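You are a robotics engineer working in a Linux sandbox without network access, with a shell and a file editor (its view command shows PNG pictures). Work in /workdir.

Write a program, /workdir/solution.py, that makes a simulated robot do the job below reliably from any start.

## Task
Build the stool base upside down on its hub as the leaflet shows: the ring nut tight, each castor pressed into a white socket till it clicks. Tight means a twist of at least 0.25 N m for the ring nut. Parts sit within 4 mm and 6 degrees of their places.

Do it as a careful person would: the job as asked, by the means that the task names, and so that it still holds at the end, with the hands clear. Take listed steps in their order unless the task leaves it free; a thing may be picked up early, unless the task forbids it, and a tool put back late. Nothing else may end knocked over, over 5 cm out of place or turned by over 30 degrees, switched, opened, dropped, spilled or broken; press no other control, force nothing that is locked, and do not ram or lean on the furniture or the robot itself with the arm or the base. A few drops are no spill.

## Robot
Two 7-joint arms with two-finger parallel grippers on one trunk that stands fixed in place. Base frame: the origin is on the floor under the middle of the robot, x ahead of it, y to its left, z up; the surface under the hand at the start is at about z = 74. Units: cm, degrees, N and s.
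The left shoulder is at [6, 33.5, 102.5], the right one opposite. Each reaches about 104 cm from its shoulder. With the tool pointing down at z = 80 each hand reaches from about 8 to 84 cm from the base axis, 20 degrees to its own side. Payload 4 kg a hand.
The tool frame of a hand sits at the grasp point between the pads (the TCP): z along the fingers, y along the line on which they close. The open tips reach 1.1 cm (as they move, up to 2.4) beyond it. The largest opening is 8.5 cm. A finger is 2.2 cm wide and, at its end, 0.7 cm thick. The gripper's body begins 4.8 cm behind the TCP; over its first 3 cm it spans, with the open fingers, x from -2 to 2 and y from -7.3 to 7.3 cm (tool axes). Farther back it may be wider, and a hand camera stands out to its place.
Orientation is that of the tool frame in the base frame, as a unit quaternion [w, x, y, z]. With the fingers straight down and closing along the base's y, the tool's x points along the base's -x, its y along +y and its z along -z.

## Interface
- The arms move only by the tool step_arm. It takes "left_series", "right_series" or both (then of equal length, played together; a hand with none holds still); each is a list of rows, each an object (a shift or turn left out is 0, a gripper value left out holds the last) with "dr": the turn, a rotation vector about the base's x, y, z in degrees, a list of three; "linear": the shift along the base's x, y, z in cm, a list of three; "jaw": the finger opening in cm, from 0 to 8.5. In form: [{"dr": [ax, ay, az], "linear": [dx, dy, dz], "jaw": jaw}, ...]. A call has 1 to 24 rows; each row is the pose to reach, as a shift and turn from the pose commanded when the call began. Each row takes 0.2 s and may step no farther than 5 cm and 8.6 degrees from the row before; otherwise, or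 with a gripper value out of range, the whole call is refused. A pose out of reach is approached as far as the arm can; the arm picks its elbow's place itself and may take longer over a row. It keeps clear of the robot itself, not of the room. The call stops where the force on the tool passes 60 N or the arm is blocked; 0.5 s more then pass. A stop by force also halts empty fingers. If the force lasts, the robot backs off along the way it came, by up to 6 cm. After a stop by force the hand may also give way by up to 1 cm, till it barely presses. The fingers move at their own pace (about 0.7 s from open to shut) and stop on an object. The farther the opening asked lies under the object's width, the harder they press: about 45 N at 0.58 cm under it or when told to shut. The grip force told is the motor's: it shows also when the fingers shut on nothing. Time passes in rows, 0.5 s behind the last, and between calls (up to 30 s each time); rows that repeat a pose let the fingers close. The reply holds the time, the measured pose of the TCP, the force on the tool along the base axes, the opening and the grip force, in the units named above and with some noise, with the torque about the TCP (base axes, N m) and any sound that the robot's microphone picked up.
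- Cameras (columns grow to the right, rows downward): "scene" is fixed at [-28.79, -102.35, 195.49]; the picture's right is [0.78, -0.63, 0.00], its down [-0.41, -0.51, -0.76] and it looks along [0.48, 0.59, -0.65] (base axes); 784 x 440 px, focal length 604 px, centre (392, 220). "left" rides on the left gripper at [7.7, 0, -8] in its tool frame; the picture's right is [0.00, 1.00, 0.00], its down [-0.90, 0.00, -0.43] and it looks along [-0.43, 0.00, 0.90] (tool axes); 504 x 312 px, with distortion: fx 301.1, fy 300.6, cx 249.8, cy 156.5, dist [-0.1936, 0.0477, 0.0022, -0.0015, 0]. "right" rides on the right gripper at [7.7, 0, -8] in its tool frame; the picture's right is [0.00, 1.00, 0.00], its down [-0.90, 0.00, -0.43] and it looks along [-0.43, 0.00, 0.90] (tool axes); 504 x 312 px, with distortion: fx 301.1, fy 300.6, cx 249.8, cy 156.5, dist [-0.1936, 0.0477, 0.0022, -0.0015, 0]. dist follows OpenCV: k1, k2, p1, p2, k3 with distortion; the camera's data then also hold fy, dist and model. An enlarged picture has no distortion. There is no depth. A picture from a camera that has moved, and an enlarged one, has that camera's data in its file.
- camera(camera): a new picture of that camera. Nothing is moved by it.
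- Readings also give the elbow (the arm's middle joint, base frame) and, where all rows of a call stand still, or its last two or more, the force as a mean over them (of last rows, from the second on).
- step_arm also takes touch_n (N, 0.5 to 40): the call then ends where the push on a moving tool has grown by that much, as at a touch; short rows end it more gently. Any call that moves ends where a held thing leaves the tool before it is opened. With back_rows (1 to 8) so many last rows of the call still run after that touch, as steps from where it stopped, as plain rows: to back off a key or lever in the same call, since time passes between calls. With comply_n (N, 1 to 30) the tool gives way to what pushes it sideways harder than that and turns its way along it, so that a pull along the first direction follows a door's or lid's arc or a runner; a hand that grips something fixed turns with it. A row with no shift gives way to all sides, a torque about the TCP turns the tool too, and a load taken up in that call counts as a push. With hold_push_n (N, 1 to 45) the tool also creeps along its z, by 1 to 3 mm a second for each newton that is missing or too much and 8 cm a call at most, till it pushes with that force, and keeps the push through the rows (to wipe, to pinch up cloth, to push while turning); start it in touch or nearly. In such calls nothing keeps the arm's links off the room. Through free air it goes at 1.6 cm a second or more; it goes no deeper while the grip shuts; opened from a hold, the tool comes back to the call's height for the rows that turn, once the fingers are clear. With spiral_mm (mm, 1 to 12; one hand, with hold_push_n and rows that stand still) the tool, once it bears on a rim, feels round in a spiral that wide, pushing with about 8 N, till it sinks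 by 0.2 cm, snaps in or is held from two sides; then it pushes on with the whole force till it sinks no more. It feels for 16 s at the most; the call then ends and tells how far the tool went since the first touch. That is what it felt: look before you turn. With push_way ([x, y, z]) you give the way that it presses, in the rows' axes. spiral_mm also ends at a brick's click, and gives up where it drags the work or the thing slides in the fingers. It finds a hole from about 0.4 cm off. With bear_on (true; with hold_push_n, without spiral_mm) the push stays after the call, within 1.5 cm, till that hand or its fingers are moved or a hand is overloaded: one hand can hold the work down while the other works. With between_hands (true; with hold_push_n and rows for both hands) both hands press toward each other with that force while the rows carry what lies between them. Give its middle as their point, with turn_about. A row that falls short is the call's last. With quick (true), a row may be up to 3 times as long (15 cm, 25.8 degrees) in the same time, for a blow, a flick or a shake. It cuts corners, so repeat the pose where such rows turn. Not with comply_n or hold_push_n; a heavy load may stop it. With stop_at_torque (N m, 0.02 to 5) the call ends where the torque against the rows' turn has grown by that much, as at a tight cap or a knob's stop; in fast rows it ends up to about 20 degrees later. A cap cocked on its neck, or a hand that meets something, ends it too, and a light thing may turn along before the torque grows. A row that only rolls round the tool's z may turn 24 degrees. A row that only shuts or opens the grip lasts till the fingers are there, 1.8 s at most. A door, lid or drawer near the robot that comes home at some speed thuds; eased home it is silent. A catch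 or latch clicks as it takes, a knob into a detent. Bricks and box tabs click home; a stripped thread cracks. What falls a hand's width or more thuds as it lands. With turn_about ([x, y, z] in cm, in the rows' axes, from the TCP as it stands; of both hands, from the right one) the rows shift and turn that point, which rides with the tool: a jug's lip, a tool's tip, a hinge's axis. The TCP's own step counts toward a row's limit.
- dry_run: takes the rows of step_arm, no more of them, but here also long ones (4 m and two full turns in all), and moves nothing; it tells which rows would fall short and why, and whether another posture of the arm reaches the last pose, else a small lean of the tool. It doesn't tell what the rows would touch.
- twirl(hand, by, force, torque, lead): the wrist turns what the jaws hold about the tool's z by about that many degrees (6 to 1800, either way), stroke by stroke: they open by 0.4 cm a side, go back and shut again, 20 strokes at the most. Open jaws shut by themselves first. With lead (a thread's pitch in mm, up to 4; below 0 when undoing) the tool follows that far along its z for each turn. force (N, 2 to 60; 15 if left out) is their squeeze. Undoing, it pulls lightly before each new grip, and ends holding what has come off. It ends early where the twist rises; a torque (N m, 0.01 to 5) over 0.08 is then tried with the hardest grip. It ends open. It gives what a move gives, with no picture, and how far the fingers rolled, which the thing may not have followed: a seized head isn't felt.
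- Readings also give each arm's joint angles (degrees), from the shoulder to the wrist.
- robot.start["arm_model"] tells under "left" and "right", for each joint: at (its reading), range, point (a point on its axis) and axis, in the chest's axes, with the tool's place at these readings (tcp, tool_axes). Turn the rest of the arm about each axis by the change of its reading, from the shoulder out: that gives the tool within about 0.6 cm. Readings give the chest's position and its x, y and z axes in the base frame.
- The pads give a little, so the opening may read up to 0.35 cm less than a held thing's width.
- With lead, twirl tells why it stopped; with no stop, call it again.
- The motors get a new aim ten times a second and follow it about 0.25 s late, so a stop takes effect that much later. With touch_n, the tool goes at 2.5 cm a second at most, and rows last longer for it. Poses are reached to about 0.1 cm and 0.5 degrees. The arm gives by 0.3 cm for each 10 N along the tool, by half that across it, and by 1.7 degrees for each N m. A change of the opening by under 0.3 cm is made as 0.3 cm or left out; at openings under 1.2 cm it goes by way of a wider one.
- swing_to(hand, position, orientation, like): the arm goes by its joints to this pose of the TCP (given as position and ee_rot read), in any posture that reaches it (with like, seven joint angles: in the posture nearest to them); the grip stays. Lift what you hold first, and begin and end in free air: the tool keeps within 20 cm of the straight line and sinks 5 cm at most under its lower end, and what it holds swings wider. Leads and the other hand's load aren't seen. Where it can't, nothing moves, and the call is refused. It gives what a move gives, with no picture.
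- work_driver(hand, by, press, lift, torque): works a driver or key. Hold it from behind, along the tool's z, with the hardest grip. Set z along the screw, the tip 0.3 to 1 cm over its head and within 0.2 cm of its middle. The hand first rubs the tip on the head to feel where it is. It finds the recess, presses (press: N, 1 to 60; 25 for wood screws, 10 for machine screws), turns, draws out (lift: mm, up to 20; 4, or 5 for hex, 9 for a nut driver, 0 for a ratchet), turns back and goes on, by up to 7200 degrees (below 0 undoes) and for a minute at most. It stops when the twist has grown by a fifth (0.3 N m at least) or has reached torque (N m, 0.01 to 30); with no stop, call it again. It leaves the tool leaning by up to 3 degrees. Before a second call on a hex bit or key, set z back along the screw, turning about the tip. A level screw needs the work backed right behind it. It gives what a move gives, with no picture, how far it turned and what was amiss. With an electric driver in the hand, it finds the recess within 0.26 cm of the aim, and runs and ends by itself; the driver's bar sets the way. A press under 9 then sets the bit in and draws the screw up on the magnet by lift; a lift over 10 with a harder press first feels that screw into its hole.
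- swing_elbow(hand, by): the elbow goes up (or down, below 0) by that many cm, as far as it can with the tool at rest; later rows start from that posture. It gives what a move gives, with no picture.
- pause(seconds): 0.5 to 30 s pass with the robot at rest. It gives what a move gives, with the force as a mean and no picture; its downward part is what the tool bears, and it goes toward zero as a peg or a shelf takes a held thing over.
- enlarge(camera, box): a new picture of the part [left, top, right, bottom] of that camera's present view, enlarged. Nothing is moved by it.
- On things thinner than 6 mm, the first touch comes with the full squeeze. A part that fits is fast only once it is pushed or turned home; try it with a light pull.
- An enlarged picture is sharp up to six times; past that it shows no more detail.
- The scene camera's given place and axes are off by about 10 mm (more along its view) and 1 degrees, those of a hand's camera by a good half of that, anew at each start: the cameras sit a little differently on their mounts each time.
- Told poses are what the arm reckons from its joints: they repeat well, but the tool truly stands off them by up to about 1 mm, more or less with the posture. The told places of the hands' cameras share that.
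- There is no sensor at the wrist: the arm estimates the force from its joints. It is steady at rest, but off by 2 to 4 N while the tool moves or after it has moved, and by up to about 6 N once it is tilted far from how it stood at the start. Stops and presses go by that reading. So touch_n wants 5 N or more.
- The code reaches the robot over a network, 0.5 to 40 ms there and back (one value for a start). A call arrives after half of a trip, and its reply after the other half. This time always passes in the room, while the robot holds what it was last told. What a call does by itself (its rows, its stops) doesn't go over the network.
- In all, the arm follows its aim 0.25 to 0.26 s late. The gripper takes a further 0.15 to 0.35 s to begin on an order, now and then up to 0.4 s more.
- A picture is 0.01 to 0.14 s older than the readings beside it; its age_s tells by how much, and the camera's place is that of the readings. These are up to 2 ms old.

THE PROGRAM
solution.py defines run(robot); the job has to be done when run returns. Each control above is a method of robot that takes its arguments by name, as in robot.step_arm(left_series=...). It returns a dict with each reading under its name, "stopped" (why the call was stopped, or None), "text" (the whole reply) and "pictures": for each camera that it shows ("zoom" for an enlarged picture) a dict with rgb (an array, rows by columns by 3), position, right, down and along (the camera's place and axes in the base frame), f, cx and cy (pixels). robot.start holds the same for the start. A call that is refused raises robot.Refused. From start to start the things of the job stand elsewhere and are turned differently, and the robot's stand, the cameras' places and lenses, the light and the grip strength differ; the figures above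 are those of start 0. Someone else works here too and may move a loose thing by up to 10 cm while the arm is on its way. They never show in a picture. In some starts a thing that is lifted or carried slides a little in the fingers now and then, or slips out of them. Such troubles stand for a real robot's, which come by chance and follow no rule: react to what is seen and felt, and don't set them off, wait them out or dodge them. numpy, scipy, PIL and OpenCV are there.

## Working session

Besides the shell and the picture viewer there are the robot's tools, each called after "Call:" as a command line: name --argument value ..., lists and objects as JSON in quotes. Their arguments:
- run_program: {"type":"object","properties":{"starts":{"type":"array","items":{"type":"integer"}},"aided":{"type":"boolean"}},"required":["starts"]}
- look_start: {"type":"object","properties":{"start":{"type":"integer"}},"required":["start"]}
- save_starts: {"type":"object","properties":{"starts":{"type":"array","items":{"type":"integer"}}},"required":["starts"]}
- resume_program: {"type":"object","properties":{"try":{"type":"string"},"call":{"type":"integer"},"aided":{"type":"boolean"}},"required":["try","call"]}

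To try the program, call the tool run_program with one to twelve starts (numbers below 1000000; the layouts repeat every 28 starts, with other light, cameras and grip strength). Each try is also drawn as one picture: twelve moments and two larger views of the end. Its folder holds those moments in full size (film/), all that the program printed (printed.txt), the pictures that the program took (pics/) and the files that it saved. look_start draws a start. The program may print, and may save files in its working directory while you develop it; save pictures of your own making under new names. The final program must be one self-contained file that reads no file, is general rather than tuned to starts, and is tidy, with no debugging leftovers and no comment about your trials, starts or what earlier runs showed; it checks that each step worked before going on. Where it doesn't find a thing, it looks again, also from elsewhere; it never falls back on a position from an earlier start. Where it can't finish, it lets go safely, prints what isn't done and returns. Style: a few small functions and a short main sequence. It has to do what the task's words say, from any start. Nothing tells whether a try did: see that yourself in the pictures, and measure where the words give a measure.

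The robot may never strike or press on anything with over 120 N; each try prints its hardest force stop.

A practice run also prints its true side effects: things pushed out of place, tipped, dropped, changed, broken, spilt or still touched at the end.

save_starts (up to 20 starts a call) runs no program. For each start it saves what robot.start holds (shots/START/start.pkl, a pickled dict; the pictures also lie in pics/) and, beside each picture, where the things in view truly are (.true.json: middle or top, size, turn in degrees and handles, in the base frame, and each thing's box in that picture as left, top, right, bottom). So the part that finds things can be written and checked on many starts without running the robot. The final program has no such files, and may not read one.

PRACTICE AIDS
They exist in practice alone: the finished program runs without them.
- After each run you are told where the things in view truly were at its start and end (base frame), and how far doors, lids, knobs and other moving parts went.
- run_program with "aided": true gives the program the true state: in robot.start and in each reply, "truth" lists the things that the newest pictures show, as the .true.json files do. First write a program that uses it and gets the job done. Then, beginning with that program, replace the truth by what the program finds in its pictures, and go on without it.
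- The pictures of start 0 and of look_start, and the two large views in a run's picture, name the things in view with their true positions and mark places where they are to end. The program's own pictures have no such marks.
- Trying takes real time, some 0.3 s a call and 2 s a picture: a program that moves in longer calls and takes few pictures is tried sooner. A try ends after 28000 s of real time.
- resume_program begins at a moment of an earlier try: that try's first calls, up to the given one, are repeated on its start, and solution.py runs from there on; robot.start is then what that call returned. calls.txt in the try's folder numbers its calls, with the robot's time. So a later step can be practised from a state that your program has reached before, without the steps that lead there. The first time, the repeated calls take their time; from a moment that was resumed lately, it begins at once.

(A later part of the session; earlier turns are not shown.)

```bash
cd /workdir && sed -n 520,1000p solution.py
```

```text
    def __init__(self, hand, tiles):
        self.hand, self.tool, self.gap = hand, hand.pose, hand.gap
        self.screens = [(fingers(round(self.gap, 1)), self.tool)]
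        self.told = frame(tiles[0]["position"], [tiles[0][key] for key in ("right", "down", "along")])
        self.f = tiles[0]["f"]
        corners = np.array([(np.array([(0, 0), t["rgb"].shape[1::-1]]) - (t["cx"], t["cy"])) * self.f / t["f"] for t in tiles])
        self.centre = -corners[:, 0].min(0) - 0.5
        self.size = np.round(corners[:, 1].max(0) - corners[:, 0].min(0)).astype(int)
        rgb, shown = np.zeros((*self.size[::-1], 3), np.float32), np.zeros(self.size[::-1], bool)
        for tile in tiles:
            scale = self.f / tile["f"]
            warp = np.c_[scale * np.eye(2), self.centre - scale * (np.array([tile["cx"], tile["cy"]]) - 0.5)]
            part = cv2.warpAffine(np.dstack([tile["rgb"], np.ones(tile["rgb"].shape[:2])]).astype(np.float32), warp, self.size)
            new, part = part[..., 3] > 0.99, part[..., :3]
            both = shown & new & (part.min(2) > 15)
            rgb[new] = part[new] * (np.median(rgb[both] / part[both]) if both.any() else 1)
            shown |= new
        self.image = cv2.GaussianBlur(np.sqrt(rgb * 255), (0, 0), 1)
        self.shown = cv2.erode(shown.astype(np.uint8), np.ones((9, 9)), borderValue=0)
        self.clear, self.tables = self.shown.copy(), {}
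        for piece in finger_corners(self.gap):
            outline = cv2.convexHull(self.pixels(put(inv(self.camera) @ self.tool, piece)).astype(np.int32))
            cv2.fillConvexPoly(self.clear, outline, 0)
            cv2.polylines(self.clear, [outline], True, 0, int(self.f / 50))

    @property
    def camera(self):
        return self.told @ self.hand.mount

    def pixels(self, seen):
        """The pixels of points in the camera's frame."""
        return seen[..., :2] / np.maximum(seen[..., 2:], 1) * self.f + self.centre

    def project(self, T, edges):
        """For edge samples in the frame T: their pixels, the ways across them in the picture, and their places for the camera."""
        M = inv(self.camera) @ T
        seen = put(M, edges[:, :3])
        return self.pixels(seen), unit(np.cross(edges[:, 3:6] @ M[:3, :3].T, seen)[:, :2]), seen

    def sample(self, picture, points):
        """What a map of the view holds at these points of the room, and which of them are in clear sight."""
        u, v = np.clip(self.pixels(put(inv(self.camera), points)), 0, self.size - 1).astype(int).T
        return picture[v, u], self.clear[v, u] > 0

    def table(self, level):
        """Maps, at 1 / 2**level size, of the evidence in per cent for an edge in each of eight directions."""
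        if level not in self.tables:
            image, fine = self.image, max(level - 2, 0)
            for _ in range(fine):
                image = cv2.pyrDown(image)
            gx, gy = (cv2.Sobel(image, -1, *k) / 8 for k in ((1, 0), (0, 1)))
            xx, yy, xy = (gx * gx).sum(2), (gy * gy).sum(2), (gx * gy).sum(2)
            way, strength = np.arctan2(2 * xy, xx - yy) / 2, (xx + yy) / (xx + yy + 40)
            step = 2 ** (level - fine)
            edges = np.array([cv2.GaussianBlur(cv2.dilate(strength * np.cos(way - k * np.pi / 8) ** 8, np.ones((step + 1,) * 2))
                                               [::step, ::step], (0, 0), 0.7) for k in range(8)])
            evidence = (edges - edges.mean(0) - 0.04) * self.clear[::2 ** level, ::2 ** level]
            self.tables[level] = np.pad(np.int8(np.round(100 * evidence)), ((0, 0), (MARGIN, MARGIN), (MARGIN, MARGIN)))
        return self.tables[level]

    def lookup(self, seen, ways, tolerance):
        """The table for a tolerance in cm, its scale, and where in it edges at these places of the camera's frame fall."""
        level = int(np.clip(np.round(np.log2(tolerance * self.f / norm(seen[0].mean(0)))), 1, 5))
        table = self.table(level)
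        u, v = np.moveaxis(self.pixels(seen) / 2 ** level + MARGIN + 0.5, -1, 0).astype(int)
        return table, 2 ** level, np.ravel_multi_index((ways, v, u), table.shape, mode="clip")

    def nearest_edges(self, at, across, reach):
        """From each pixel, how far along its line the likeliest edge is, and how clear that is."""
        steps = np.arange(-reach - 2, reach + 3)
        line = at[:, None] + across[:, None] * steps[:, None]
        profile = sum(colours_at(self.image, line + aside * across[:, None, ::-1] * (1, -1)) for aside in (-1.5, 0, 1.5))
        slope = norm(profile[:, 2:] - profile[:, :-2], axis=2) / 6
        a, b, c = slope[:, :-2], slope[:, 1:-1], slope[:, 2:]
        off = steps[2:-2] + np.clip((a - c) / np.minimum(2 * (a - 2 * b + c), -1e-6), -0.5, 0.5)
        strength = np.where((b >= a) & (b >= c) & (b > 1.5), b / (b + 5), 0)
        best = np.arange(len(at)), (strength * np.exp(-(off / (0.7 * reach)) ** 2)).argmax(1)
        return off[best], strength[best]


# ---------------------------------------------------------------- finding things

@lru_cache(None)
def template(shape, sight):
    """Evenly spread samples (place, direction, length) of the outline that is seen from one side."""
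    spacing = shape.radius / 25
    seen = shape.outline(shape.middle + 30 * SIGHTS[sight], spacing)
    picked = np.append(seen, 0)[np.linspace(0, len(seen) - 1, 96).astype(int)]
    return np.float32(np.c_[shape.edges[picked, :6], np.full(96, shape.edges[seen, 12].clip(spacing).sum() / 96)])


def directions(along, seen):
    """Which of the eight directions in the picture edges have that run along these ways at these places of a camera's frame."""
    across = np.cross(along, seen)
    return np.round(np.arctan2(across[..., 1], across[..., 0]) * (8 / np.pi)).astype(int) % 8


def lookups(shape, poses, view, tolerance, stride=1):
    """A view's table at this tolerance, its scale, where in it the samples of each pose fall, and their weight."""
    M = inv(view.camera) @ poses
    middle, turn = put(M, shape.middle), M[:, :3, :3].transpose(0, 2, 1)
    sights, which = np.unique((-np.einsum("nij,nj->ni", turn, middle) @ SIGHTS.T).argmax(1), return_inverse=True)
    samples = np.array([template(shape, sight)[::stride] for sight in sights])[which]
    seen = put(M, samples[..., :3])
    return *view.lookup(seen, directions(samples[..., 3:6] @ turn, seen), tolerance), samples[:, 0, 6] * stride


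def rate(shape, poses, views, tolerance):
    """The evidence for each pose in the views."""
    found = [lookups(shape, poses, view, tolerance) for view in views]
    return sum(table.take(index).sum(1) * weight for table, _, index, weight in found)


def scan(shape, turns, places, views, tolerance):
    """The evidence for each of the turns at each place."""
    evidence = np.zeros((len(places), len(turns)), np.float32)
    cell = min(norm(view.camera[:3, 3] - places.mean(0)) for view in views) / 6
    cells = np.unique((places - places.min(0)) // cell, axis=0, return_inverse=True)[1].ravel()
    for k in range(cells.max() + 1):
        group = np.flatnonzero(cells == k)
        middle = places[group].mean(0)
        for view in views:
            pixels = view.pixels(put(inv(view.camera), np.vstack([middle, places[group]])))
            if (abs(pixels[0] / view.size - 0.5) < 0.6).all():
                table, scale, index, weight = lookups(shape, pose(middle) @ turns, view, tolerance, 2)
                shifts = np.round((pixels[1:] - pixels[0]) / scale).astype(int) @ (1, table.shape[2])
                shifts, which = np.unique(shifts, return_inverse=True)
                evidence[group] += np.array([table.take(index + shift, mode="clip").sum(1) * weight for shift in shifts])[which]
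    return evidence


def settle(shape, poses, views, tolerance, plausible=lambda poses: 1):
    """The best pose that a random search finds round the given ones."""
    for size in tolerance * np.geomspace(1.3, 0.4, 5):
        poses = poses[np.argsort(-rate(shape, poses, views, size) * plausible(poses))[:8]]
        steps = random.normal(size=(2, 240, 3)) * random.uniform(0.2, 1, (2, 240, 1)) * size
        steps[:, :8] = 0
        poses = poses[np.arange(240) % len(poses)] @ pose(shape.middle) @ pose(steps[0], steps[1] * 110 / shape.radius) @ pose(-shape.middle)
    return poses[np.argmax(rate(shape, poses, views, 0.4 * tolerance) * plausible(poses))]


def in_line(view, point, radius, things):
    """Those of the things that may hide a ball round a point."""
    eye = view.camera[:3, 3]
    middles = np.reshape([put(T, shape.middle) for shape, T in things], (-1, 3)) - eye
    along = np.clip(middles @ unit(point - eye), 0, norm(point - eye))
    return [thing for thing, off in zip(things, norm(middles - np.outer(along, unit(point - eye)), axis=1)) if off < radius + thing[0].radius]


def visible_edges(shape, T, view, others, spacing=None):
    """The samples of a shape's edges that are in the picture and hidden by nothing known."""
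    eye = view.camera[:3, 3]
    local_eye = put(inv(T), eye)
    edges = shape.edges[shape.outline(local_eye, spacing or max(3 * norm(local_eye - shape.middle) / view.f, shape.radius / 45))]
    u, v = np.clip(view.pixels(put(inv(view.camera) @ T, edges[:, :3])), 0, view.size - 1).astype(int).T
    edges = edges[view.shown[v, u] > 0]
    for other, place in [] if others is None else in_line(view, put(T, shape.middle), shape.radius, [*view.screens, *others]):
        edges = edges[~other.hides(put(inv(place) @ T, edges[:, :3]), put(inv(place), eye), 0.05)]
    return edges


def fit(shape, T, views, others=(), reach=0.25, trust=(1, 1, 1, 10, 10, 10), axes=np.eye(4)):
    """Draw a pose onto the edges of the views; also gives the share of its outline that lies on edges.

    The trust tells how far off it may be, in cm and degrees, along and about the given axes."""
    prior, axes = T, np.kron(np.eye(2), axes[:3, :3])
    stiffness = axes @ np.diag(1 / np.square(trust)) @ axes.T
    for turn, span in enumerate(reach * 0.7 ** np.arange(7)):
        if turn % 4 == 0:
            samples = [(view, edges) for view in views if len(edges := visible_edges(shape, T, view, others)) > 5]
        middle = put(T, shape.middle)
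        H, g = stiffness.copy(), stiffness @ np.r_[put(prior, shape.middle) - middle, turn_between(T, prior)]
        hits = []
        for view, edges in samples:
            at, across, seen = view.project(T, edges)
            pixel = seen[:, 2] / view.f
            steps = max(3, int(span / pixel.mean()))
            off, strength = view.nearest_edges(at, across, steps)
            normal = np.c_[across, -np.sum(across * seen[:, :2], 1) / seen[:, 2]] @ view.camera[:3, :3].T
            J = np.c_[normal, np.radians(np.cross(put(T, edges[:, :3]) - middle, normal))]
            weight = strength / (1 + (off / (0.3 * steps)) ** 2) ** 2 / (pixel + 0.04) ** 2
            H, g = H + J.T @ (J * weight[:, None]), g + J.T @ (weight * off * pixel)
            hits += list((abs(off) < np.maximum(1.3, 0.04 / pixel)) & (strength > 0.3))
        step = np.linalg.solve(H, g)
        T = pose(step[:3]) @ turned_about(T, middle, step[3:])
    return T, float(sum(hits)) / (len(hits) + 5)


def best(fits):
    return max(fits, key=lambda found: found[1])


def track(shape, T, views, others, trust, axes=np.eye(4)):
    """Like fit, but first searches at random all round the pose, two or three times as far as it is trusted."""
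    trust, middle, guides = np.array(trust, float), put(T, shape.middle), []
    for view in views:
        if len(edges := visible_edges(shape, T, view, others)) > 5:
            edges, M = edges[::len(edges) // 100 + 1], inv(view.camera) @ T
            guides.append((view, edges[:, :3], directions(edges[:, 3:6] @ M[:3, :3].T, put(M, edges[:, :3]))))
    steps, spread = np.zeros((1, 6)), max(*trust[:3], *np.radians(trust[3:]) * shape.radius / 2)
    for size in np.geomspace(1.3, 0.07 / spread, 6):
        steps = np.vstack([steps, steps[np.arange(700) % len(steps)] + random.normal(size=(700, 6)) * size])
        poses = pose(middle) @ pose((steps * trust)[:, :3] @ axes[:3, :3].T, (steps * trust)[:, 3:] @ axes[:3, :3].T) @ pose(-middle) @ T
        evidence = -0.6 * len(guides) * np.sum(steps ** 2, 1)
        for view, points, ways in guides:
            table, _, index = view.lookup(put(inv(view.camera) @ poses, points), ways, 0.55 * size * spread)
            evidence += table.take(index).mean(1)
        order = np.argsort(-evidence)[:30]
        steps = steps[order]
    return best(fit(shape, start, views, others, reach, trust, axes) for start, reach in ((poses[order[0]], 0.12), (T, 0.3)))


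def aligned(view, shape, T, others, trust=0.2):
    """A view shifted so that it shows a shape just at this pose, if it shows it at all."""
    seen, support = track(shape, T, [view], others, (trust, trust, trust, 0.1, 0.1, 0.1))
    view = copy(view)
    if support > 0.4:
        view.told = pose((T - seen)[:3, 3]) @ view.told
    return view


def lattice(low, high, step):
    return np.stack(np.meshgrid(*[np.arange(a, b + 1e-6, step) for a, b in zip(low, high)]), -1).reshape(-1, 3)


def pads_seen(view):
    """The middle of the finger pads in a view's camera frame, or None where they don't stand out."""
    pads = Shape(*map(hull, finger_corners(view.gap)[::4]))
    fits = [fit(pads, view.tool @ pose(shift * Z), [view], None, 0.2, (1, 1, 1, 0.3, 0.3, 0.3)) for shift in (-0.3, 0, 0.3)]
    T, support = best(fits)
    return put(inv(view.camera), T[:3, 3]) if support > 0.7 else None


def calibrate(hub, sightings):
    """Set the cameras' mounts so that the sightings (view, pose) of the hub and of the pads agree; gives the hub's pose."""
    hands = list({view.hand: None for view, _ in sightings})
    hubs, pads = [(view, inv(view.camera) @ T) for view, T in sightings], []

    def unpack(x):
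        return hub @ pose(x[:3], (0, 0, x[3])), dict(zip(hands, (pose(m[:3], m[3:]) for m in x[4:].reshape(-1, 6))))

    def errors(x):
        (true_hub, mounts), rows = unpack(x), [x[4:] / 0.6]
        for view, seen in hubs:
            T = view.told @ mounts[view.hand] @ seen
            rows += [(T - true_hub)[:3, 3] / 0.06, turn_between(true_hub, T) / 0.25]
        return np.concatenate(rows + [(put(view.told @ mounts[view.hand], seen) - view.tool[:3, 3]) / 0.05 for view, seen in pads])
    for first in (True, False):
        hub, mounts = unpack(least_squares(errors, np.zeros(4 + 6 * len(hands)), loss="soft_l1").x)
        for hand in hands:
            hand.mount = mounts[hand]
        pads = [(view, seen) for view, _ in hubs if first and (seen := pads_seen(view)) is not None]
    return hub


def about(point, turns):
    return pose(point) @ turns @ pose(-np.asarray(point))


def clearance(points, things, limit=3.0):
    """The distance, up to a limit, from each point to the nearest of the things (shape, pose)."""
    flat = points.reshape(-1, 3)
    gaps, low, high = np.full(len(flat), float(limit)), flat.min(0), flat.max(0)
    for shape, T in things:
        middle = put(T, shape.middle)
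        if norm(middle - np.clip(middle, low, high)) < shape.radius + limit:
            local = put(inv(T), flat)
            near = np.flatnonzero(((local > shape.low - limit) & (local < shape.high + limit)).all(1))
            gaps[near] = np.minimum(gaps[near], shape.distance(local[near]))
    return gaps.reshape(points.shape[:-1])


def plausible(shape, poses, things):
    """A factor that is 1 for poses that rest on the things, and less for those that reach into them or float."""
    gap = clearance(put(poses, shape.skin[::1 if len(poses) == 1 else 4]), things, 1).min(1)
    gap = np.minimum(gap, clearance(put(poses, shape.corners), things, 1).min(1))
    return np.clip(np.minimum(1.3 + 1.5 * gap, 1.15 - 0.4 * gap), 0.01, 1)


STEM_LINE = np.outer(np.linspace(-1.7, -0.2, 6), Z)
STEM_TURNS = about(WHEEL, spin(X, [0, 180])[:, None] @ spin(Y, np.arange(0, 360, 3)))


def gleam(poses, views):
    """How much of a thin bright streak the views show along the stem of a castor in each pose."""
    total, points = 0, put(poses, STEM_LINE).reshape(-1, 3)
    for view in views:
        eye = view.camera[:3, 3]
        size = int(0.45 * view.f / norm(eye - points.mean(0)))
        dot = cv2.getStructuringElement(cv2.MORPH_ELLIPSE, (2 * size + 1,) * 2)
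        streaks = cv2.morphologyEx(view.image.mean(2), cv2.MORPH_TOPHAT, dot)
        bright, clear = view.sample(cv2.blur(np.minimum(streaks, 40), (size + 1,) * 2), points)
        way = unit(eye - points)[:, None] * np.arange(0.5, 7, 0.3)[:, None]
        local = put(inv(poses[0]), (points[:, None] + way).reshape(-1, 3)).reshape(way.shape) - WHEEL
        hidden = ((np.hypot(local[..., 0], local[..., 2]) < 2.1) & (abs(local[..., 1]) < 2.2)).any(1)
        total = total + ((bright - 3) * (clear & ~hidden)).reshape(len(poses), -1).mean(1)
    return total / len(views)


def stem_guesses(T, views, things, hub):
    """A castor, either way round, turned about its axle till its stem is in a hole of the rails or where the views show it."""
    for poses in T @ STEM_TURNS:
        to_hole = norm(put(poses, -2.1 * Z)[:, None] - put(hub, RAIL_HOLES), axis=-1).min(1)
        gap = clearance(put(poses, STEM_LINE), things, 2).min(1)
        likely = (gleam(poses, views) + 3) * np.interp(gap, (0.05, 0.3, 0.5, 0.8), (0, 1, 1, 0.7))
        yield poses[to_hole.argmin() if to_hole.min() < 0.55 else likely.argmax()]


def stem_evidence(poses, views, things):
    """For a castor in each pose, how many cm of the outline of its stem the views show, less those they belie."""
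    evidence = np.zeros(len(poses))
    for view in views:
        axle = put(poses[0], WHEEL)
        others, step = in_line(view, axle, 5, things) + [(WHEELS, poses[0])], 0.06 * view.f / norm(view.camera[:3, 3] - axle)
        image = cv2.GaussianBlur(view.image, (0, 0), 0.4 * step)
        for i, T in enumerate(poses):
            if len(edges := visible_edges(STEM, T, view, others, 0.15)):
                at, across, _ = view.project(T, edges)
                along = across[:, ::-1] * (1, -1)
                colours = colours_at(image, at[:, None] + step * np.stack([across, -across, along, -along], 1))
                over, by = norm(colours[:, ::2] - colours[:, 1::2], axis=2).T
                evidence[i] += 0.15 * np.sum((over - by) / (over + by + 10) - 0.2)
    return evidence


def with_stem(T, views, things):
    """A castor turned about its axle, or end for end, if close views clearly show its stem elsewhere."""
    poses, views = (T @ STEM_TURNS).reshape(-1, 4, 4), [aligned(view, WHEELS, T, things) for view in views]
    sunk = np.maximum(0.25 - clearance(put(poses, STEM_LINE), things, 1).min(1), 0)
    evidence = stem_evidence(poses, views, things) - 4 * sunk
    if evidence.max() < evidence[0] + 0.8:
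        return T
    return fit(CASTOR.shape, poses[evidence.argmax()], views, things, 0.12, (0.1, 0.1, 0.1, 2, 2, 2))[0]


def tidied(kind, T):
    """A socket that seems to stand nearly upright does so quite; a lying one, being round, is taken to lie on its -y side."""
    if kind is not SOCKET:
        return T
    if abs(T[2, 2]) > 0.9:
        return turned_about(T, put(T, kind.shape.middle), np.degrees(np.cross(T[:3, 2], Z * np.sign(T[2, 2]))))
    return T @ spin(Z, -np.degrees(np.arctan2(T[2, 0], T[2, 1])))


def polish(kind, poses, views, things, hub):
    """The best fit near the given poses, and its support."""
    shape, tolerance = kind.shape, kind.tolerance
    fits = [fit(shape, settle(shape, poses, views, tolerance), views, things, 0.6 * tolerance)]
    if kind is CASTOR and fits[0][1] > 0.35:
        fits = [fit(shape, T, views, things, 0.12, (1, 1, 1, 2, 2, 2)) for T in stem_guesses(fits[0][0], views, things, hub)]
    return best((T, support * plausible(shape, T[None], things)[0]) for T, support in fits)


def colour_maps(kind, views, hub):
    """For each view that has the board in it: the view, and where it shows the kind's colour as judged against the board's."""
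    for view in views:
        board, clear = view.sample(view.image, put(hub, lattice((-18, -43, BOARD), (21, 43, BOARD), 1)))
        if clear.sum() > 40:
            r, g, b = np.moveaxis(2 * np.log((view.image + 1) / np.percentile(board[clear], 60, axis=0)), 2, 0)
            yield view, np.float32(kind.colour((r + g + b) / 3, r - b, r - g))


def coloured(kind, points, maps):
    """Which of the points have the kind's colour close by in most views."""
    votes, voters = np.zeros(len(points)), np.zeros(len(points))
    for view, match in maps:
        size = int(1.3 * kind.shape.radius.clip(0, 3.5) * view.f / norm(view.camera[:3, 3] - points, axis=1).min())
        match, clear = view.sample(cv2.blur(match, (size, size)), points)
        votes, voters = votes + (match > 0.08) * clear, voters + clear
    return votes > 0.6 * voters


def colour_share(kind, T, maps):
    """How much of a part at this pose has the kind's colour in the views."""
    match, clear = np.hstack([view.sample(match, put(T, kind.shape.skin)) for view, match in maps])
    return match @ clear / (clear.sum() + 1)


def search(kind, views, low, high, things, hub):
    """Yields the fits of a kind in a region, roughly the likeliest first; what the caller adds to the things is left out."""
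    shape = kind.shape
    places = lattice((*low[:2], hub[2, 3] + TABLE), high, 1.5 * kind.tolerance)
    middles = places + put(kind.turns[0], shape.middle)
    maps = list(colour_maps(kind, views, hub))
    keep = np.flatnonzero(coloured(kind, middles, maps))
    keep = keep[clearance(middles[keep], things, shape.radius + 1) < shape.radius + 0.5] if len(keep) else keep
    if not len(keep):
        return
    places, middles, evidence = places[keep], middles[keep], scan(shape, kind.turns, places[keep], views, kind.tolerance)
    peaks = evidence.max(1) / (1 + sum(view.sample(view.clear, middles)[1] for view in views))
    while True:
        peaks[clearance(middles, things, 1) < -0.2] = 0
        if peaks.max() <= 0:
            return
        near = np.flatnonzero(norm(places[:, :2] - places[peaks.argmax(), :2], axis=1) < 0.3 * shape.radius + 0.8)
        seeing = [view for view in views if (abs(view.pixels(put(inv(view.camera), middles[peaks.argmax()])) / view.size - 0.5) < 0.5).all()]
        poses, value = pose(places[near[evidence[near].argmax(0)]]) @ kind.turns, evidence[near].max(0)
        fits = []
        for rest in range(kind.rests.max() + 1):
            left = kind.rests == rest
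            for _ in range(2):
                if left.any() and seeing and not any(support > 0.72 for _, support in fits):
                    first = np.flatnonzero(left)[value[left].argmax()]
                    alike = left & (np.einsum("nij,ij->n", poses[:, :3, :3], poses[first, :3, :3]) > 2.5)
                    fits.append(polish(kind, poses[alike], seeing, things, hub))
                    left &= ~alike
        peaks[near] = 0
        known = [put(T, shape.middle) for other, T in things if other is shape]
        fits = [(T, support) for T, support in fits
                if colour_share(kind, T, maps) > 0.15 and all(norm(put(T, shape.middle) - middle) > 1.3 for middle in known)]
        if fits:
            yield best(fits)


def hub_near(view, low, high, yaws):
    """The best fit of the hub in a region."""
    places, turns = lattice(low, high, 0.6), spin(Z, yaws)
    evidence, fits = scan(HUB, turns, places, [view], 0.45), []
    while len(fits) < 4 and evidence.max() > 0:
        order = np.argsort(-evidence.max(1))[:8]
        poses = pose(places[order]) @ turns[evidence[order].argmax(1)]
        fits.append(fit(HUB, settle(HUB, poses, [view], 0.35), [view]))
        evidence[norm(places - places[order[0]], axis=1) < 4] = 0
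    if fits:
        T = best(fits)[0]
        upright, ray = pose(T[:3, 3], turn_between(pose(), T) * Z), unit((T - view.camera)[:3, 3])
        fits += [fit(HUB, pose(depth * ray) @ upright, [view]) for depth in (-0.8, -0.4, 0, 0.4, 0.8)]
    return best(fits + [(None, 0)])


# ---------------------------------------------------------------- hands

class Trouble(Exception):
    """A step didn't work out."""


TRAVEL_HEIGHT, HOVER = SURFACE + 19, 6.5
CLUTTER = SURFACE + 8.5         # how high things may reach whose place isn't known


class Hand:
    def __init__(self, robot, name):
        self.robot, self.name, self.side = robot, name, 1 if name == "left" else -1
        self.shoulder = SHOULDER * (1, self.side, 1)
        self.post = tool_pose((38, 48 * self.side, 112), 0, 10)     # where it waits and watches
        self.mount, self.drift = pose(), pose()                     # the camera's error, and what is left of that at the post
        self.held, self.clicked = None, False
        self.read(robot.start)

    def read(self, reply):
        w, *turn = reply[self.name + "_ee_rot"]
        self.pose = pose(reply[self.name + "_position"], Rotation.from_quat([*turn, w]).as_rotvec(degrees=True))
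        self.gap, self.joints = reply[self.name + "_finger_gap"], np.array(reply[self.name + "_joint angles"])
        self.force = np.array(reply[self.name + "_force"])
        self.clicked |= any(line.startswith("heard") and "snap" in line for line in reply["text"].splitlines())
        return reply

    def call(self, control, **arguments):
        try:
            return self.read(getattr(self.robot, control)(**arguments))
        except self.robot.Refused as why:
            raise Trouble(str(why)) from None

    def step(self, rows, **options):
        return self.call("step_arm", **{self.name + "_series": rows}, **options)

    def jaw(self, opening):
        if abs(opening - self.gap) > 0.15:
            self.step([{"jaw": float(min(opening, 8.5))}])

    def move(self, T, pace=3.5, **options):
        """Go straight to a pose, at so many cm a row; tells why the move was stopped, if it was."""
        for _ in range(6):
            shift, turn = T[:3, 3] - self.pose[:3, 3], turn_between(self.pose, T)
            count = int(max(norm(shift) / pace, norm(turn) / 7)) + 1
            rows = [{"linear": (shift * k / count).tolist(), "dr": (turn * k / count).tolist()} for k in range(1, min(count, 24) + 1)]
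            stopped = self.step(rows, **options)["stopped"]
            if stopped or count <= 24:
                return stopped

    def reach(self, T, within=0.5, **options):
```

```bash
cd /workdir && sed -n 1000,1440p solution.py
```

```text
    def reach(self, T, within=0.5, **options):
        """Go straight to a pose and make sure of being there."""
        for tries in range(4):
            off = norm(T[:3, 3] - self.pose[:3, 3]) + norm(turn_between(self.pose, T)) / 10
            if off < max(within, (0, 0.16, 0.25, 0.5)[tries]):
                return
            if stopped := self.move(T, **options):
                raise Trouble(f"the {self.name} hand was stopped: {stopped}")
        raise Trouble(f"the {self.name} hand fell short")

    def above(self, T, height=TRAVEL_HEIGHT):
        """Poses over the given ones at the height for swings, drawn in as far as the arm needs."""
        T = raised(T, np.maximum(height - T[..., 2, 3], 0))
        wrist = put(T, -HAND * Z) - self.shoulder
        spare = np.sqrt(np.maximum((UPPER + FORE - 3) ** 2 - wrist[..., 2:] ** 2, 0)) - norm(wrist[..., :2], axis=-1, keepdims=True)
        return pose(unit(wrist * (1, 1, 0)) * np.clip(spare, -15, 0)) @ T

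    def posture(self, T, sink=0.0, height=TRAVEL_HEIGHT):
        """For poses that the tool comes down to, and sinks under: the joint angles above them, and the slack on the way."""
        (q, slack), *lower = (postures(self.side, P) for P in (self.above(T, height), T, raised(T, -sink)))
        for lower_q, lower_slack in lower:
            slack = np.where(abs(lower_q - q).max(-1) < 70, np.minimum(slack, lower_slack), -99)
        chosen = np.arange(len(T)), (np.minimum(slack, 15) - (0, 2, 2, 5, 5)).argmax(1)
        return q[chosen], slack[chosen]

    def effort(self, T):
        """How awkward it is to work at these poses; infinite where it can't be done."""
        lean, slack = angle(T[..., :3, 2], -Z), np.zeros(T.shape[:-2])
        near = (lean < 62) & (norm(put(T, -HAND * Z) - self.shoulder, axis=-1) < UPPER + FORE - 1)
        if near.any():
            slack[near] = self.posture(raised(T[near], HOVER), HOVER)[1]
        return np.where(slack > 5, np.maximum(20 - slack, 0) / 6 + (lean / 45) ** 3, np.inf)

    def points(self):
        """Points all over the hand and what it holds, in the tool's frame."""
        load = [put(self.held.in_hand, self.held.shape.skin)] if self.held else []
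        return np.vstack([hand_points(self.gap), *load])

    def sweep(self, T, grip):
        """Points that the hand passes as it comes down to a pose and shuts in a grip."""
        way = np.array([T, raised(T, HOVER), (raised(T, HOVER) + self.above(T)) / 2, self.above(T)])
        return np.vstack([put(T, hand_points(grip.width)), *put(way, hand_points(grip.opening))])

    def pose_at(self, joints):
        start = self.robot.start
        return frame(start["chest position"], start["chest axes"]) @ forward(start["arm_model"][self.name], joints)

    def swing(self, T, joints, splits=4):
        """Go to a pose by the joints, in shorter legs if the robot won't do it in one."""
        x, y, z, w = Rotation.from_matrix(T[:3, :3]).as_quat()
        try:
            reply = self.call("swing_to", hand=self.name, position=T[:3, 3].tolist(), orientation=[w, x, y, z], like=joints.tolist())
        except Trouble:
            if not splits:
                raise
            halfway = (self.joints + joints) / 2
            self.swing(self.pose_at(halfway[None])[0], halfway, splits - 1)
            return self.swing(T, joints, splits - 1)
        if reply["stopped"]:
            raise Trouble(f"the {self.name} arm's swing was stopped: {reply['stopped']}")

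    def route(self, joints, lift, things):
        """The room on a swing to these joint angles, with the arm drawn up halfway by so many degrees, and its angles there."""
        halfway = (self.joints + joints) / 2 - lift * np.eye(7)[1]
        path = self.pose_at(np.vstack([np.linspace(self.joints, halfway, 9), np.linspace(halfway, joints, 9)])[1:-1])
        points = put(path, self.points())
        return min(clearance(points, things, 2.5).min(), points[..., 2].min() - CLUTTER) - lift / 50, lift, halfway

    def travel(self, T, things, sink=0.0):
        """Rise, swing over as high as the things ask for, and come down to a pose."""
        for height in (TRAVEL_HEIGHT, TRAVEL_HEIGHT + 7):
            self.reach(self.above(self.pose, height), 1.5)
            joints = self.posture(T[None], sink, height)[0][0]
            room, lift, halfway = max(self.route(joints, lift, things) for lift in (0, 12, 25, 40))
            if room > 1:
                break
        if lift:
            self.swing(self.pose_at(halfway[None])[0], halfway)
        self.swing(self.above(T, height), joints)
        self.reach(T)

    def viewpoint(self, point, distance, heading, slant, things):
        """A pose from which the camera sees a point, as nearly as may be toward a heading and at a slant from the vertical."""
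        aside, steeper = (a.ravel() for a in np.meshgrid(np.arange(-180, 180, 10), np.arange(-20, 21, 5)))
        T = tool_pose((0, 0, 0), heading + aside, slant + steeper - LENS_TILT)
        T = pose(point - put(T @ LENS, distance * Z)) @ T
        cost = 0.3 * abs(aside) + abs(steeper) + np.where(self.posture(T)[1] > 6, 0, np.inf)
        for i in np.argsort(cost)[:np.isfinite(cost).sum()]:
            if clearance(put(T[i], self.points()), things).min() > 2.5:
                return T[i]
        raise Trouble(f"the {self.name} camera can't get a view")

    def look(self, point=None, radius=0.0):
        """The camera's whole view, or the ball round a point, as sharp as it can be had."""
        lens = self.robot.start["pictures"][self.name]
        size = np.array(lens["rgb"].shape[1::-1], float)
        centre = half = size / 2
        self.call("pause", seconds=0.5)
        if self.held and self.gap < 1:
            raise Trouble(f"the {self.held.kind.name} has slipped out")
        if point is not None:
            seen = put(inv(self.pose @ LENS @ self.mount), point)
            ray = np.clip(seen[:2] / max(seen[2], 1), -1, 1)
            pixel = ray * lens["f"] * (1 + np.polyval([lens["dist"][1], lens["dist"][0], 0], ray @ ray)) + (lens["cx"], lens["cy"])
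            half = half * np.clip(radius * lens["f"] / norm(seen) / half[1], 1 / 6, 1)
            centre = np.clip(pixel, half, size - half)
        spans = [(-1, 0.05), (-0.05, 1)] if half[0] > size[0] / 8 else [(-1, 1)]
        boxes = [np.round(centre + half * np.transpose([across, down])).ravel().tolist() for down in spans for across in spans]
        return View(self, [self.robot.enlarge(camera=self.name, box=box)["pictures"]["zoom"] for box in boxes])

    def watch(self, point, radius):
        """A look from the post."""
        view = self.look(point, radius)
        view.told = self.drift @ view.told
        return view


# ---------------------------------------------------------------- the bench and what lies on it

class Part:
    def __init__(self, kind, shape, T):
        self.kind, self.shape, self.pose = kind, shape, T
        self.in_hand, self.handled, self.fitted = None, False, False

    @property
    def middle(self):
        return put(self.pose, self.shape.middle)

    def sits_at(self, T, within=0.4):
        return norm((self.pose - T)[:3, 3]) < within and angle(self.pose[:3, 2], T[:3, 2]) < 5


Plan = namedtuple("Plan", "cost hand part grip goal")
APART = pose(-10 * Z)           # where a hand stands off a part that is passed on
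MEETINGS = (pose(lattice((52, -10, 96), (64, 20, 96), 10))[:, None] @ spin(Z, [0, -20, 20])).reshape(-1, 4, 4)
HINDRANCE, TIGHT = 25, 0.08     # the cost of moving a part out of the way; the least room for the fingers


class Bench:
    def __init__(self, robot):
        self.hands = [Hand(robot, "left"), Hand(robot, "right")]
        self.parts, self.fixed = [], []
        self.hub = self.hub_part = None
        self.ghosts = []        # parts that weren't what or where they seemed
        self.setbacks = 0       # how often the present step has failed; with each the choice of grips varies more

    def other(self, hand):
        return self.hands[hand is self.hands[0]]

    def loose(self, *kinds):
        return [part for part in self.parts if part.kind in (kinds or KINDS) and not part.fitted and part.in_hand is None]

    def fitted(self, kind):
        return [part for part in self.parts if part.kind is kind and part.fitted]

    def forget(self, part):
        self.parts.remove(part)
        self.ghosts.append(part)

    def vacancies(self, kind):
        """The empty seats of a kind, as (the part that bears it, the pose on that), the farthest first."""
        bases = self.fitted(kind.base) if kind.base else [self.hub_part]
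        return [(base, seat) for base in sorted(bases, key=lambda base: -base.middle[0]) for seat in kind.seats
                if all(norm((part.pose - base.pose @ seat)[:3, 3]) > 2 for part in self.fitted(kind))]

    def things(self, *but):
        """All that stands or lies on the bench, as (shape, pose)."""
        things = self.fixed + [(part.shape, part.pose) for part in self.parts if part.in_hand is None]
        return [(shape, T) for shape, T in things if all(T is not part.pose for part in but)]

    @property
    def bounds(self):
        """What surrounds the board, pushed back a little where loose parts are seen to lie within it."""
        if self.hub is None:
            return []
        points = np.vstack([0 * X, *(put(inv(self.hub) @ part.pose, part.shape.corners) for part in self.loose())])
        return [(shape, self.hub @ pose(np.clip(-shape.distance(points).min(), 0, 3.5) * unit(shape.middle * (1, 1, 0))))
                for shape in SURROUNDINGS]

    def obstacles(self, hand, *but):
        return self.things(*but) + self.bounds + [(ELBOW_ROOM, self.other(hand).post)]

    def park(self, hand):
        if norm(hand.pose - hand.post) > 1:
            hand.travel(hand.post, self.things() + self.bounds)
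        if not hand.held:
            hand.jaw(8.5)

    def go(self, hand, T, sink=0.0):
        """Send the other hand to its post, and this one to a pose."""
        self.park(self.other(hand))
        hand.travel(T, self.obstacles(hand), sink)

    def face(self, hand, point, distance, heading, slant):
        """Turn an empty hand's camera on a point; a heading above 0 looks outward on the hand's own side."""
        self.go(hand, hand.viewpoint(point, distance, heading * hand.side, slant, self.obstacles(hand)))
        hand.jaw(8.5)
        return hand

    # ------------------------------------------------------------ looking

    def find_hub(self):
        for hand, x, y in ((0, 64, 3), (1, 64, -8), (0, 62, 20), (1, 62, -22)):
            view = self.face(self.hands[hand], np.array([x, y, SURFACE]), 44, 180, 5).look()
            T, support = hub_near(view, (45, -35, SURFACE - TABLE - 0.9), (90, 35, SURFACE - TABLE + 1), np.arange(-36, 36, 8))
            if support > 0.55:
                return self.set_hub(pose(T[:3, 3], turn_between(pose(), T) * Z))
        raise Trouble("the hub wasn't found")

    def set_hub(self, hub):
        self.hub, self.hub_part = hub, Part(None, HUB, hub)
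        self.fixed = [(shape, hub @ T) for shape, T in JIG] + [(HUB, hub)]

    def calibrate(self):
        """Calibrate both cameras on the hub, and choose the posts from which they watch it."""
        at, sightings = self.hub[:3, 3], []
        for hand, (heading, slant) in product(self.hands, ((-200, 8), (-100, 22), (-25, 42))):
            view = self.face(hand, at, 28, heading, slant).look()
            T, support = hub_near(view, at - 1.8, at + 1.9, turn_between(pose(), self.hub)[2:])
            sightings += [(view, T)] * (support > 0.66)
        if any(sum(view.hand is hand for view, _ in sightings) < 2 for hand in self.hands):
            raise Trouble("the hub wasn't seen well enough")
        self.set_hub(calibrate(self.hub, sightings))
        for hand in self.hands:
            hand.post = hand.viewpoint(at + 2 * Z, 57, -72 * hand.side, 56, self.bounds)

    def survey(self):
        """Find the hub and the parts."""
        self.find_hub()
        self.calibrate()
        at = self.hub[:3, 3]
        views = [self.face(hand, at + (x, y * hand.side, -3), 42, heading, slant).look() for hand in self.hands[::-1]
                 for x, y, heading, slant in ((-5, 32, -25, 30), (-2, 36, 70, 30), (-1, 42, 180, 5), (-1, 17, 180, 5))]
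        for kind in KINDS:
            self.spot(kind, views, at + (-25, -62, 0), at + (24, 55, TABLE + kind.rise))
        for hand in self.hands[::-1]:
            self.park(hand)
        for hand in self.hands:
            view = hand.look(at, 7)
            hand.drift = aligned(view, HUB, self.hub, self.things(self.hub_part), 0.3).told @ inv(view.told)

    def spot(self, kind, views, low, high):
        """Add the missing parts of a kind that the views show in a region; doubtful finds give way to clearer ones."""
        missing, things, finds = kind.count - sum(part.kind is kind for part in self.parts), self.things(), []
        for T, support in islice(search(kind, views, low, high, things, self.hub), 2 * missing + 8 if missing else 0):
            part = Part(kind, kind.shape, tidied(kind, T))
            support -= kind.least + 0.05 * sum(ghost.kind is kind and norm(ghost.middle - part.middle) < 2 for ghost in self.ghosts)
            x, y, z = put(inv(self.hub), part.middle)
            if support > 0 and (np.hypot(x, y) > 5 or z > 0):       # a slot of the hub may pass for a socket
                finds.append((support, part))
                things.append((kind.shape, T))
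            if sum(support > 0.07 for support, _ in finds) == missing:
                break
        self.parts += [part for _, part in sorted(finds, key=lambda find: -find[0])[:missing]]

    def look_round(self, point):
        """Look afresh at what lies round a point; parts that have found their seats by themselves count as fitted."""
        spot = np.r_[point[:2], self.hub[2, 3] + BOARD]
        hand = self.hands[int(spot[1] < self.hub[1, 3] / 2)]
        views = [self.face(hand, spot, 38, heading, slant).look() for heading, slant in ((-30, 30), (60, 30), (180, 5))]
        for part in [part for part in self.loose() if norm(part.middle - spot) < 15]:
            if not self.inspect(part, views, 0.45):
                self.forget(part)
            elif part.kind is CASTOR:
                part.pose = with_stem(part.pose, views, self.things(part))
        for kind in KINDS:
            self.spot(kind, views, spot - (19, 19, 0), spot + (19, 19, 7.5))
        for part in self.loose(LEG, PLATE, SOCKET):
            part.fitted = any(part.sits_at(base.pose @ seat, 0.6) for base, seat in self.vacancies(part.kind))

    def uncover(self, kind):
        """Move aside the castors that may hide a part of a kind, first those whose stems are propped up; yields where they lay."""
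        covers = [part for part in self.loose(CASTOR) if not part.handled and kind.shape.radius < part.shape.radius]
        for part in sorted(covers, key=lambda part: -clearance(put(part.pose, STEM_LINE), self.things(part)).min()):
            place = part.middle
            for _ in range(3):
                if part in self.loose() and not part.handled:
                    self.set_aside(part)
            yield place

    def look_for(self, kind, near):
        """Look round a place, farther and farther from it, and at last under other parts, till a further part of a kind is found."""
        spots = put(self.hub, lattice((-12, -48, BOARD), (12, 48, BOARD), 24))
        count = sum(part.kind is kind for part in self.parts)
        for spot in chain([near], spots[np.argsort(norm(spots - near, axis=1))], self.uncover(kind)):
            self.look_round(spot)
            if sum(part.kind is kind for part in self.parts) > count:
                return
        raise Trouble(f"a {kind.name} is missing")

    def sight(self, hand, point, radius):
        """Close views of a point from the working hand, and from the other one at its post."""
        near, far = hand.look(point, radius), self.other(hand).watch(point, radius)
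        far.screens += [*near.screens, (WRIST, hand.pose)]
        return [near, far]

    def inspect(self, part, views, least):
        """Bring a part's pose up to date; tells whether the views show it there."""
        starts = tidied(part.kind, part.pose) @ spin(Z, [0, -15, 15, 30] if part.kind is NUT else [0])
        T, support = best(track(part.shape, start, views, self.things(part), part.kind.trust) for start in starts)
        if support > least:
            part.pose = T
        return support > least

    def register(self, base, views, part, T):
        """The views aligned on the base for a part at the pose T; the base's pose, unless it is the hub, is brought up to date."""
        things = self.things(base, part) + [(part.shape, T)]
        if base is not self.hub_part:
            seen, support = track(base.shape, base.pose, views, things, (0.3, 0.3, 0.12, 0.1, 0.1, 0.1))
            base.pose = seen if support > 0.4 else base.pose
        return [aligned(view, base.shape, base.pose, things, 0.15) for view in views]

    def in_fingers(self, hand, views):
        """Bring up to date how the held part, which may slide or turn, sits between the pads; tells whether the views show it."""
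        part, things, trust = hand.held, self.things(), np.array([0.35, 0.15, 0.35, 1.5, 5, 1.5])
        T, pads = hand.pose @ part.in_hand, put(hand.pose, (tip_reach(hand.gap) - 0.6) * Z)
        fits = [track(part.shape, T, views, things, trust, hand.pose)]
        if fits[0][1] < 0.65:
            fits += [track(part.shape, turned_about(T, pads, turn * hand.pose[:3, 1]), views, things, trust * (2, 1, 2, 1, 1, 1), hand.pose)
                     for turn in (-40, -25, -12, 0, 12, 25, 40)]
        T, support = best(fits)
        if support > 0.48:
            part.in_hand = inv(hand.pose) @ (with_stem(T, views, things) if part.kind is CASTOR else T)
        return support > 0.48

    # ------------------------------------------------------------ planning

    def in_the_way(self, points, margin, *but):
        return [part for part in self.loose() if part not in but and clearance(points, [(part.shape, part.pose)], margin + 0.1).min() < margin]

    def covers(self, part, T):
        """The loose parts that lie over a part at a pose."""
        return self.in_the_way(put(raised(T, np.arange(1, 5)), part.shape.skin), 0, part)

    def blockers(self, part, goal):
        return self.in_the_way(put(goal, part.shape.skin), 1, part)

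    def hindrances(self, plan):
        """The loose parts that have to go before a plan can be carried out."""
        _, hand, part, grip, goal = plan
        points = np.vstack([hand.sweep(part.pose @ grip.pose, grip), hand.sweep(goal @ grip.held, grip)])
        return list(dict.fromkeys(self.covers(part, part.pose) + self.blockers(part, goal) + self.in_the_way(points, TIGHT, part)))

    def crowding(self, hand, part, T, grip):
        """The cost of the lack of room for a grip on a part, with the tool at a pose."""
        points, hindrances = hand.sweep(T, grip), []
        room = clearance(points, self.obstacles(hand, part), 1.5).min()
        if room < TIGHT and (hindrances := self.in_the_way(points, TIGHT, part)):
            room = clearance(points, self.obstacles(hand, part, *hindrances), 1.5).min()
        return 0.6 / room - 0.4 + HINDRANCE * len(hindrances) if room >= TIGHT else np.inf

    def screening(self, hand, part, T, grip):
        """The cost of the tip of an upright castor's stem being hidden from the other hand's camera."""
        if part.kind is not CASTOR or T[2, 2] < 0.98:
            return 0
        eye = put(inv(T) @ self.other(hand).post, LENS[:3, 3])
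        screens = ((WHEELS, pose()), (fingers(round(grip.width, 1)), inv(grip.held)), (WRIST, inv(grip.held)))
        return 8 * np.any([shape.hides(put(back, STEM_LINE[:4]), put(back, eye), 0.2) for shape, back in screens], axis=0).mean()

    def picks(self, part, start, grips):
        """The ways (cost, hand, grip) to take hold, with one of the grips, of a part that lies at a pose."""
        poses = start @ np.reshape([grip.pose for grip in grips], (-1, 4, 4))
        covered, found = HINDRANCE * len(self.covers(part, start)), []
        for hand in self.hands:
            costs = hand.effort(poses) + 8 * poses[:, 2, 1] ** 2 + [grip.cost for grip in grips]
            costs, easy = costs + random.uniform(0, 1.5 * self.setbacks, len(grips)), 0
            for i in np.argsort(costs)[:250]:
                if costs[i] < np.inf and easy < 70 and (crowding := self.crowding(hand, part, poses[i], grips[i])) < np.inf:
                    found.append((costs[i] + crowding + covered, hand, grips[i]))
                    easy += crowding < HINDRANCE
        return found

    def plans(self, part, picks, goals, goal_costs=0):
        """Yields for each goal that a part can be brought to the easiest way to do so, the easiest goal first."""
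        queue, met = [], set()
        for hand in self.hands:
            if own := [k for k, pick in enumerate(picks) if pick[1] is hand]:
                costs = hand.effort(goals @ np.array([picks[k][2].held for k in own])[:, None]) + goal_costs
                queue += [(picks[own[k]][0] + costs[k, g], own[k], g, False) for k, g in zip(*np.nonzero(costs < np.inf))]
        queue = sorted(queue)[:1500]
        while queue:
            cost, k, g, checked = heappop(queue)
            _, hand, grip = picks[k]
            if g not in met and not checked:
                cost += self.crowding(hand, part, goals[g] @ grip.held, grip) + self.screening(hand, part, goals[g], grip)
                heappush(queue, (cost, k, g, True))
            elif g not in met and cost < np.inf:
                met.add(g)
                yield Plan(cost, hand, part, grip, goals[g])

    def plan(self, part, start, goals):
        costs = [HINDRANCE * len(self.blockers(part, goal)) for goal in goals]
        return next(self.plans(part, self.picks(part, start, [grip for grip in part.kind.grips if grip.firm]), goals, costs), None)

    def handiest(self, hand, goals, goal_costs=0):
        """The goal that the held part is most easily brought to as it is held, if any."""
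        part, held = hand.held, inv(hand.held.in_hand)
        grip = Grip(held, held, hand.gap, hand.gap + PLAY, 0, True)
        plans = self.plans(part, [(0, hand, grip)], goals, goal_costs)
        return next((plan.goal for plan in plans if self.crowding(hand, part, plan.goal @ held, grip) < HINDRANCE), None)

    def free_places(self, part, in_hand, apart=10, margin=1.5):
        """Poses, with their costs, in which a part can be put down on the board clear of all else and of the stool.

        At worst it is let go just as it hangs from an upright hand, as low as that can go."""
        anyhow = resting(part.shape, [pose(turn=turn_between(pose(), DOWN @ in_hand))], 30)
        anyhow = raised(anyhow, max(0.3 + tip_reach(1) - (anyhow[0] @ inv(in_hand))[2, 3], 0))
        stands, stand_costs = np.vstack([part.kind.stands, anyhow]), np.r_[part.kind.stand_costs, np.full(len(anyhow), 60)]
        taken = self.things(part)[1:] + self.bounds + [(LEG.shape, seat) for seat in self.hub @ SEATS]
        spots, chosen, poses, costs = put(self.hub, lattice((-15, -39, BOARD), (12, 40, BOARD), 3)), [], [], []
        far = norm(spots - put(self.hub, (-14, 0, 0)), axis=1) + 6 * (9 - clearance(spots, taken, 9))
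        for spot in spots[np.argsort(far)]:
            if len(chosen) * apart < 50 and all(norm(spot - other) > apart for other in chosen):
                points = put(pose(spot) @ stands, part.shape.skin[::3])
                inside = (abs(put(inv(self.hub), points)[..., :2] - (1.3, 0)) < (20, 44)).all((1, 2))
                if (free := inside & (clearance(points, taken).min(1) > margin)).any():
                    chosen.append(spot)
                    poses.extend(pose(spot) @ stands[free])
                    costs.extend(stand_costs[free])
        return np.reshape(poses, (-1, 4, 4)), np.array(costs)

    def place_for(self, hand):
        """A pose in which to put the held part down, with as much room as can be had."""
        for apart, margin in ((10, 1.5), (0.2, 0.8), (0.2, -1)):
            if (goal := self.handiest(hand, *self.free_places(hand.held, hand.held.in_hand, apart, margin))) is not None:
                return goal
        raise Trouble(f"there is no place for the {hand.held.kind.name}")

    def way_out(self, part, hand_skin):
        """The level shift that best brings a part, and the hand that grips it, out from under the stool, if it lies there."""
        stool, lift = [(other.shape, other.pose) for other in self.parts if other.fitted], np.outer(np.arange(0.5, HOVER, 0.5), Z)
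        points = put(part.pose, part.shape.skin)
        if clearance(points + lift[:, None], stool).min() > -0.1:
            return np.zeros(3)
        points = np.vstack([points, hand_skin[::2]])

        def rubbing(shift):
            path = points + np.vstack([np.linspace(0.1 * Z, shift, 8), shift + lift])[:, None]
            firm, loose = (0.4 - clearance(path, things, 0.4).min(1) for things in (self.things(*self.loose())[1:], self.things(part)[1:]))
            return np.sum(firm ** 2 + 0.1 * loose ** 2) + 0.01 * norm(shift)
        return min(put(spin(Z, np.arange(0, 360, 15)), np.outer(np.arange(1, 8), X)).reshape(-1, 3), key=rubbing)
```

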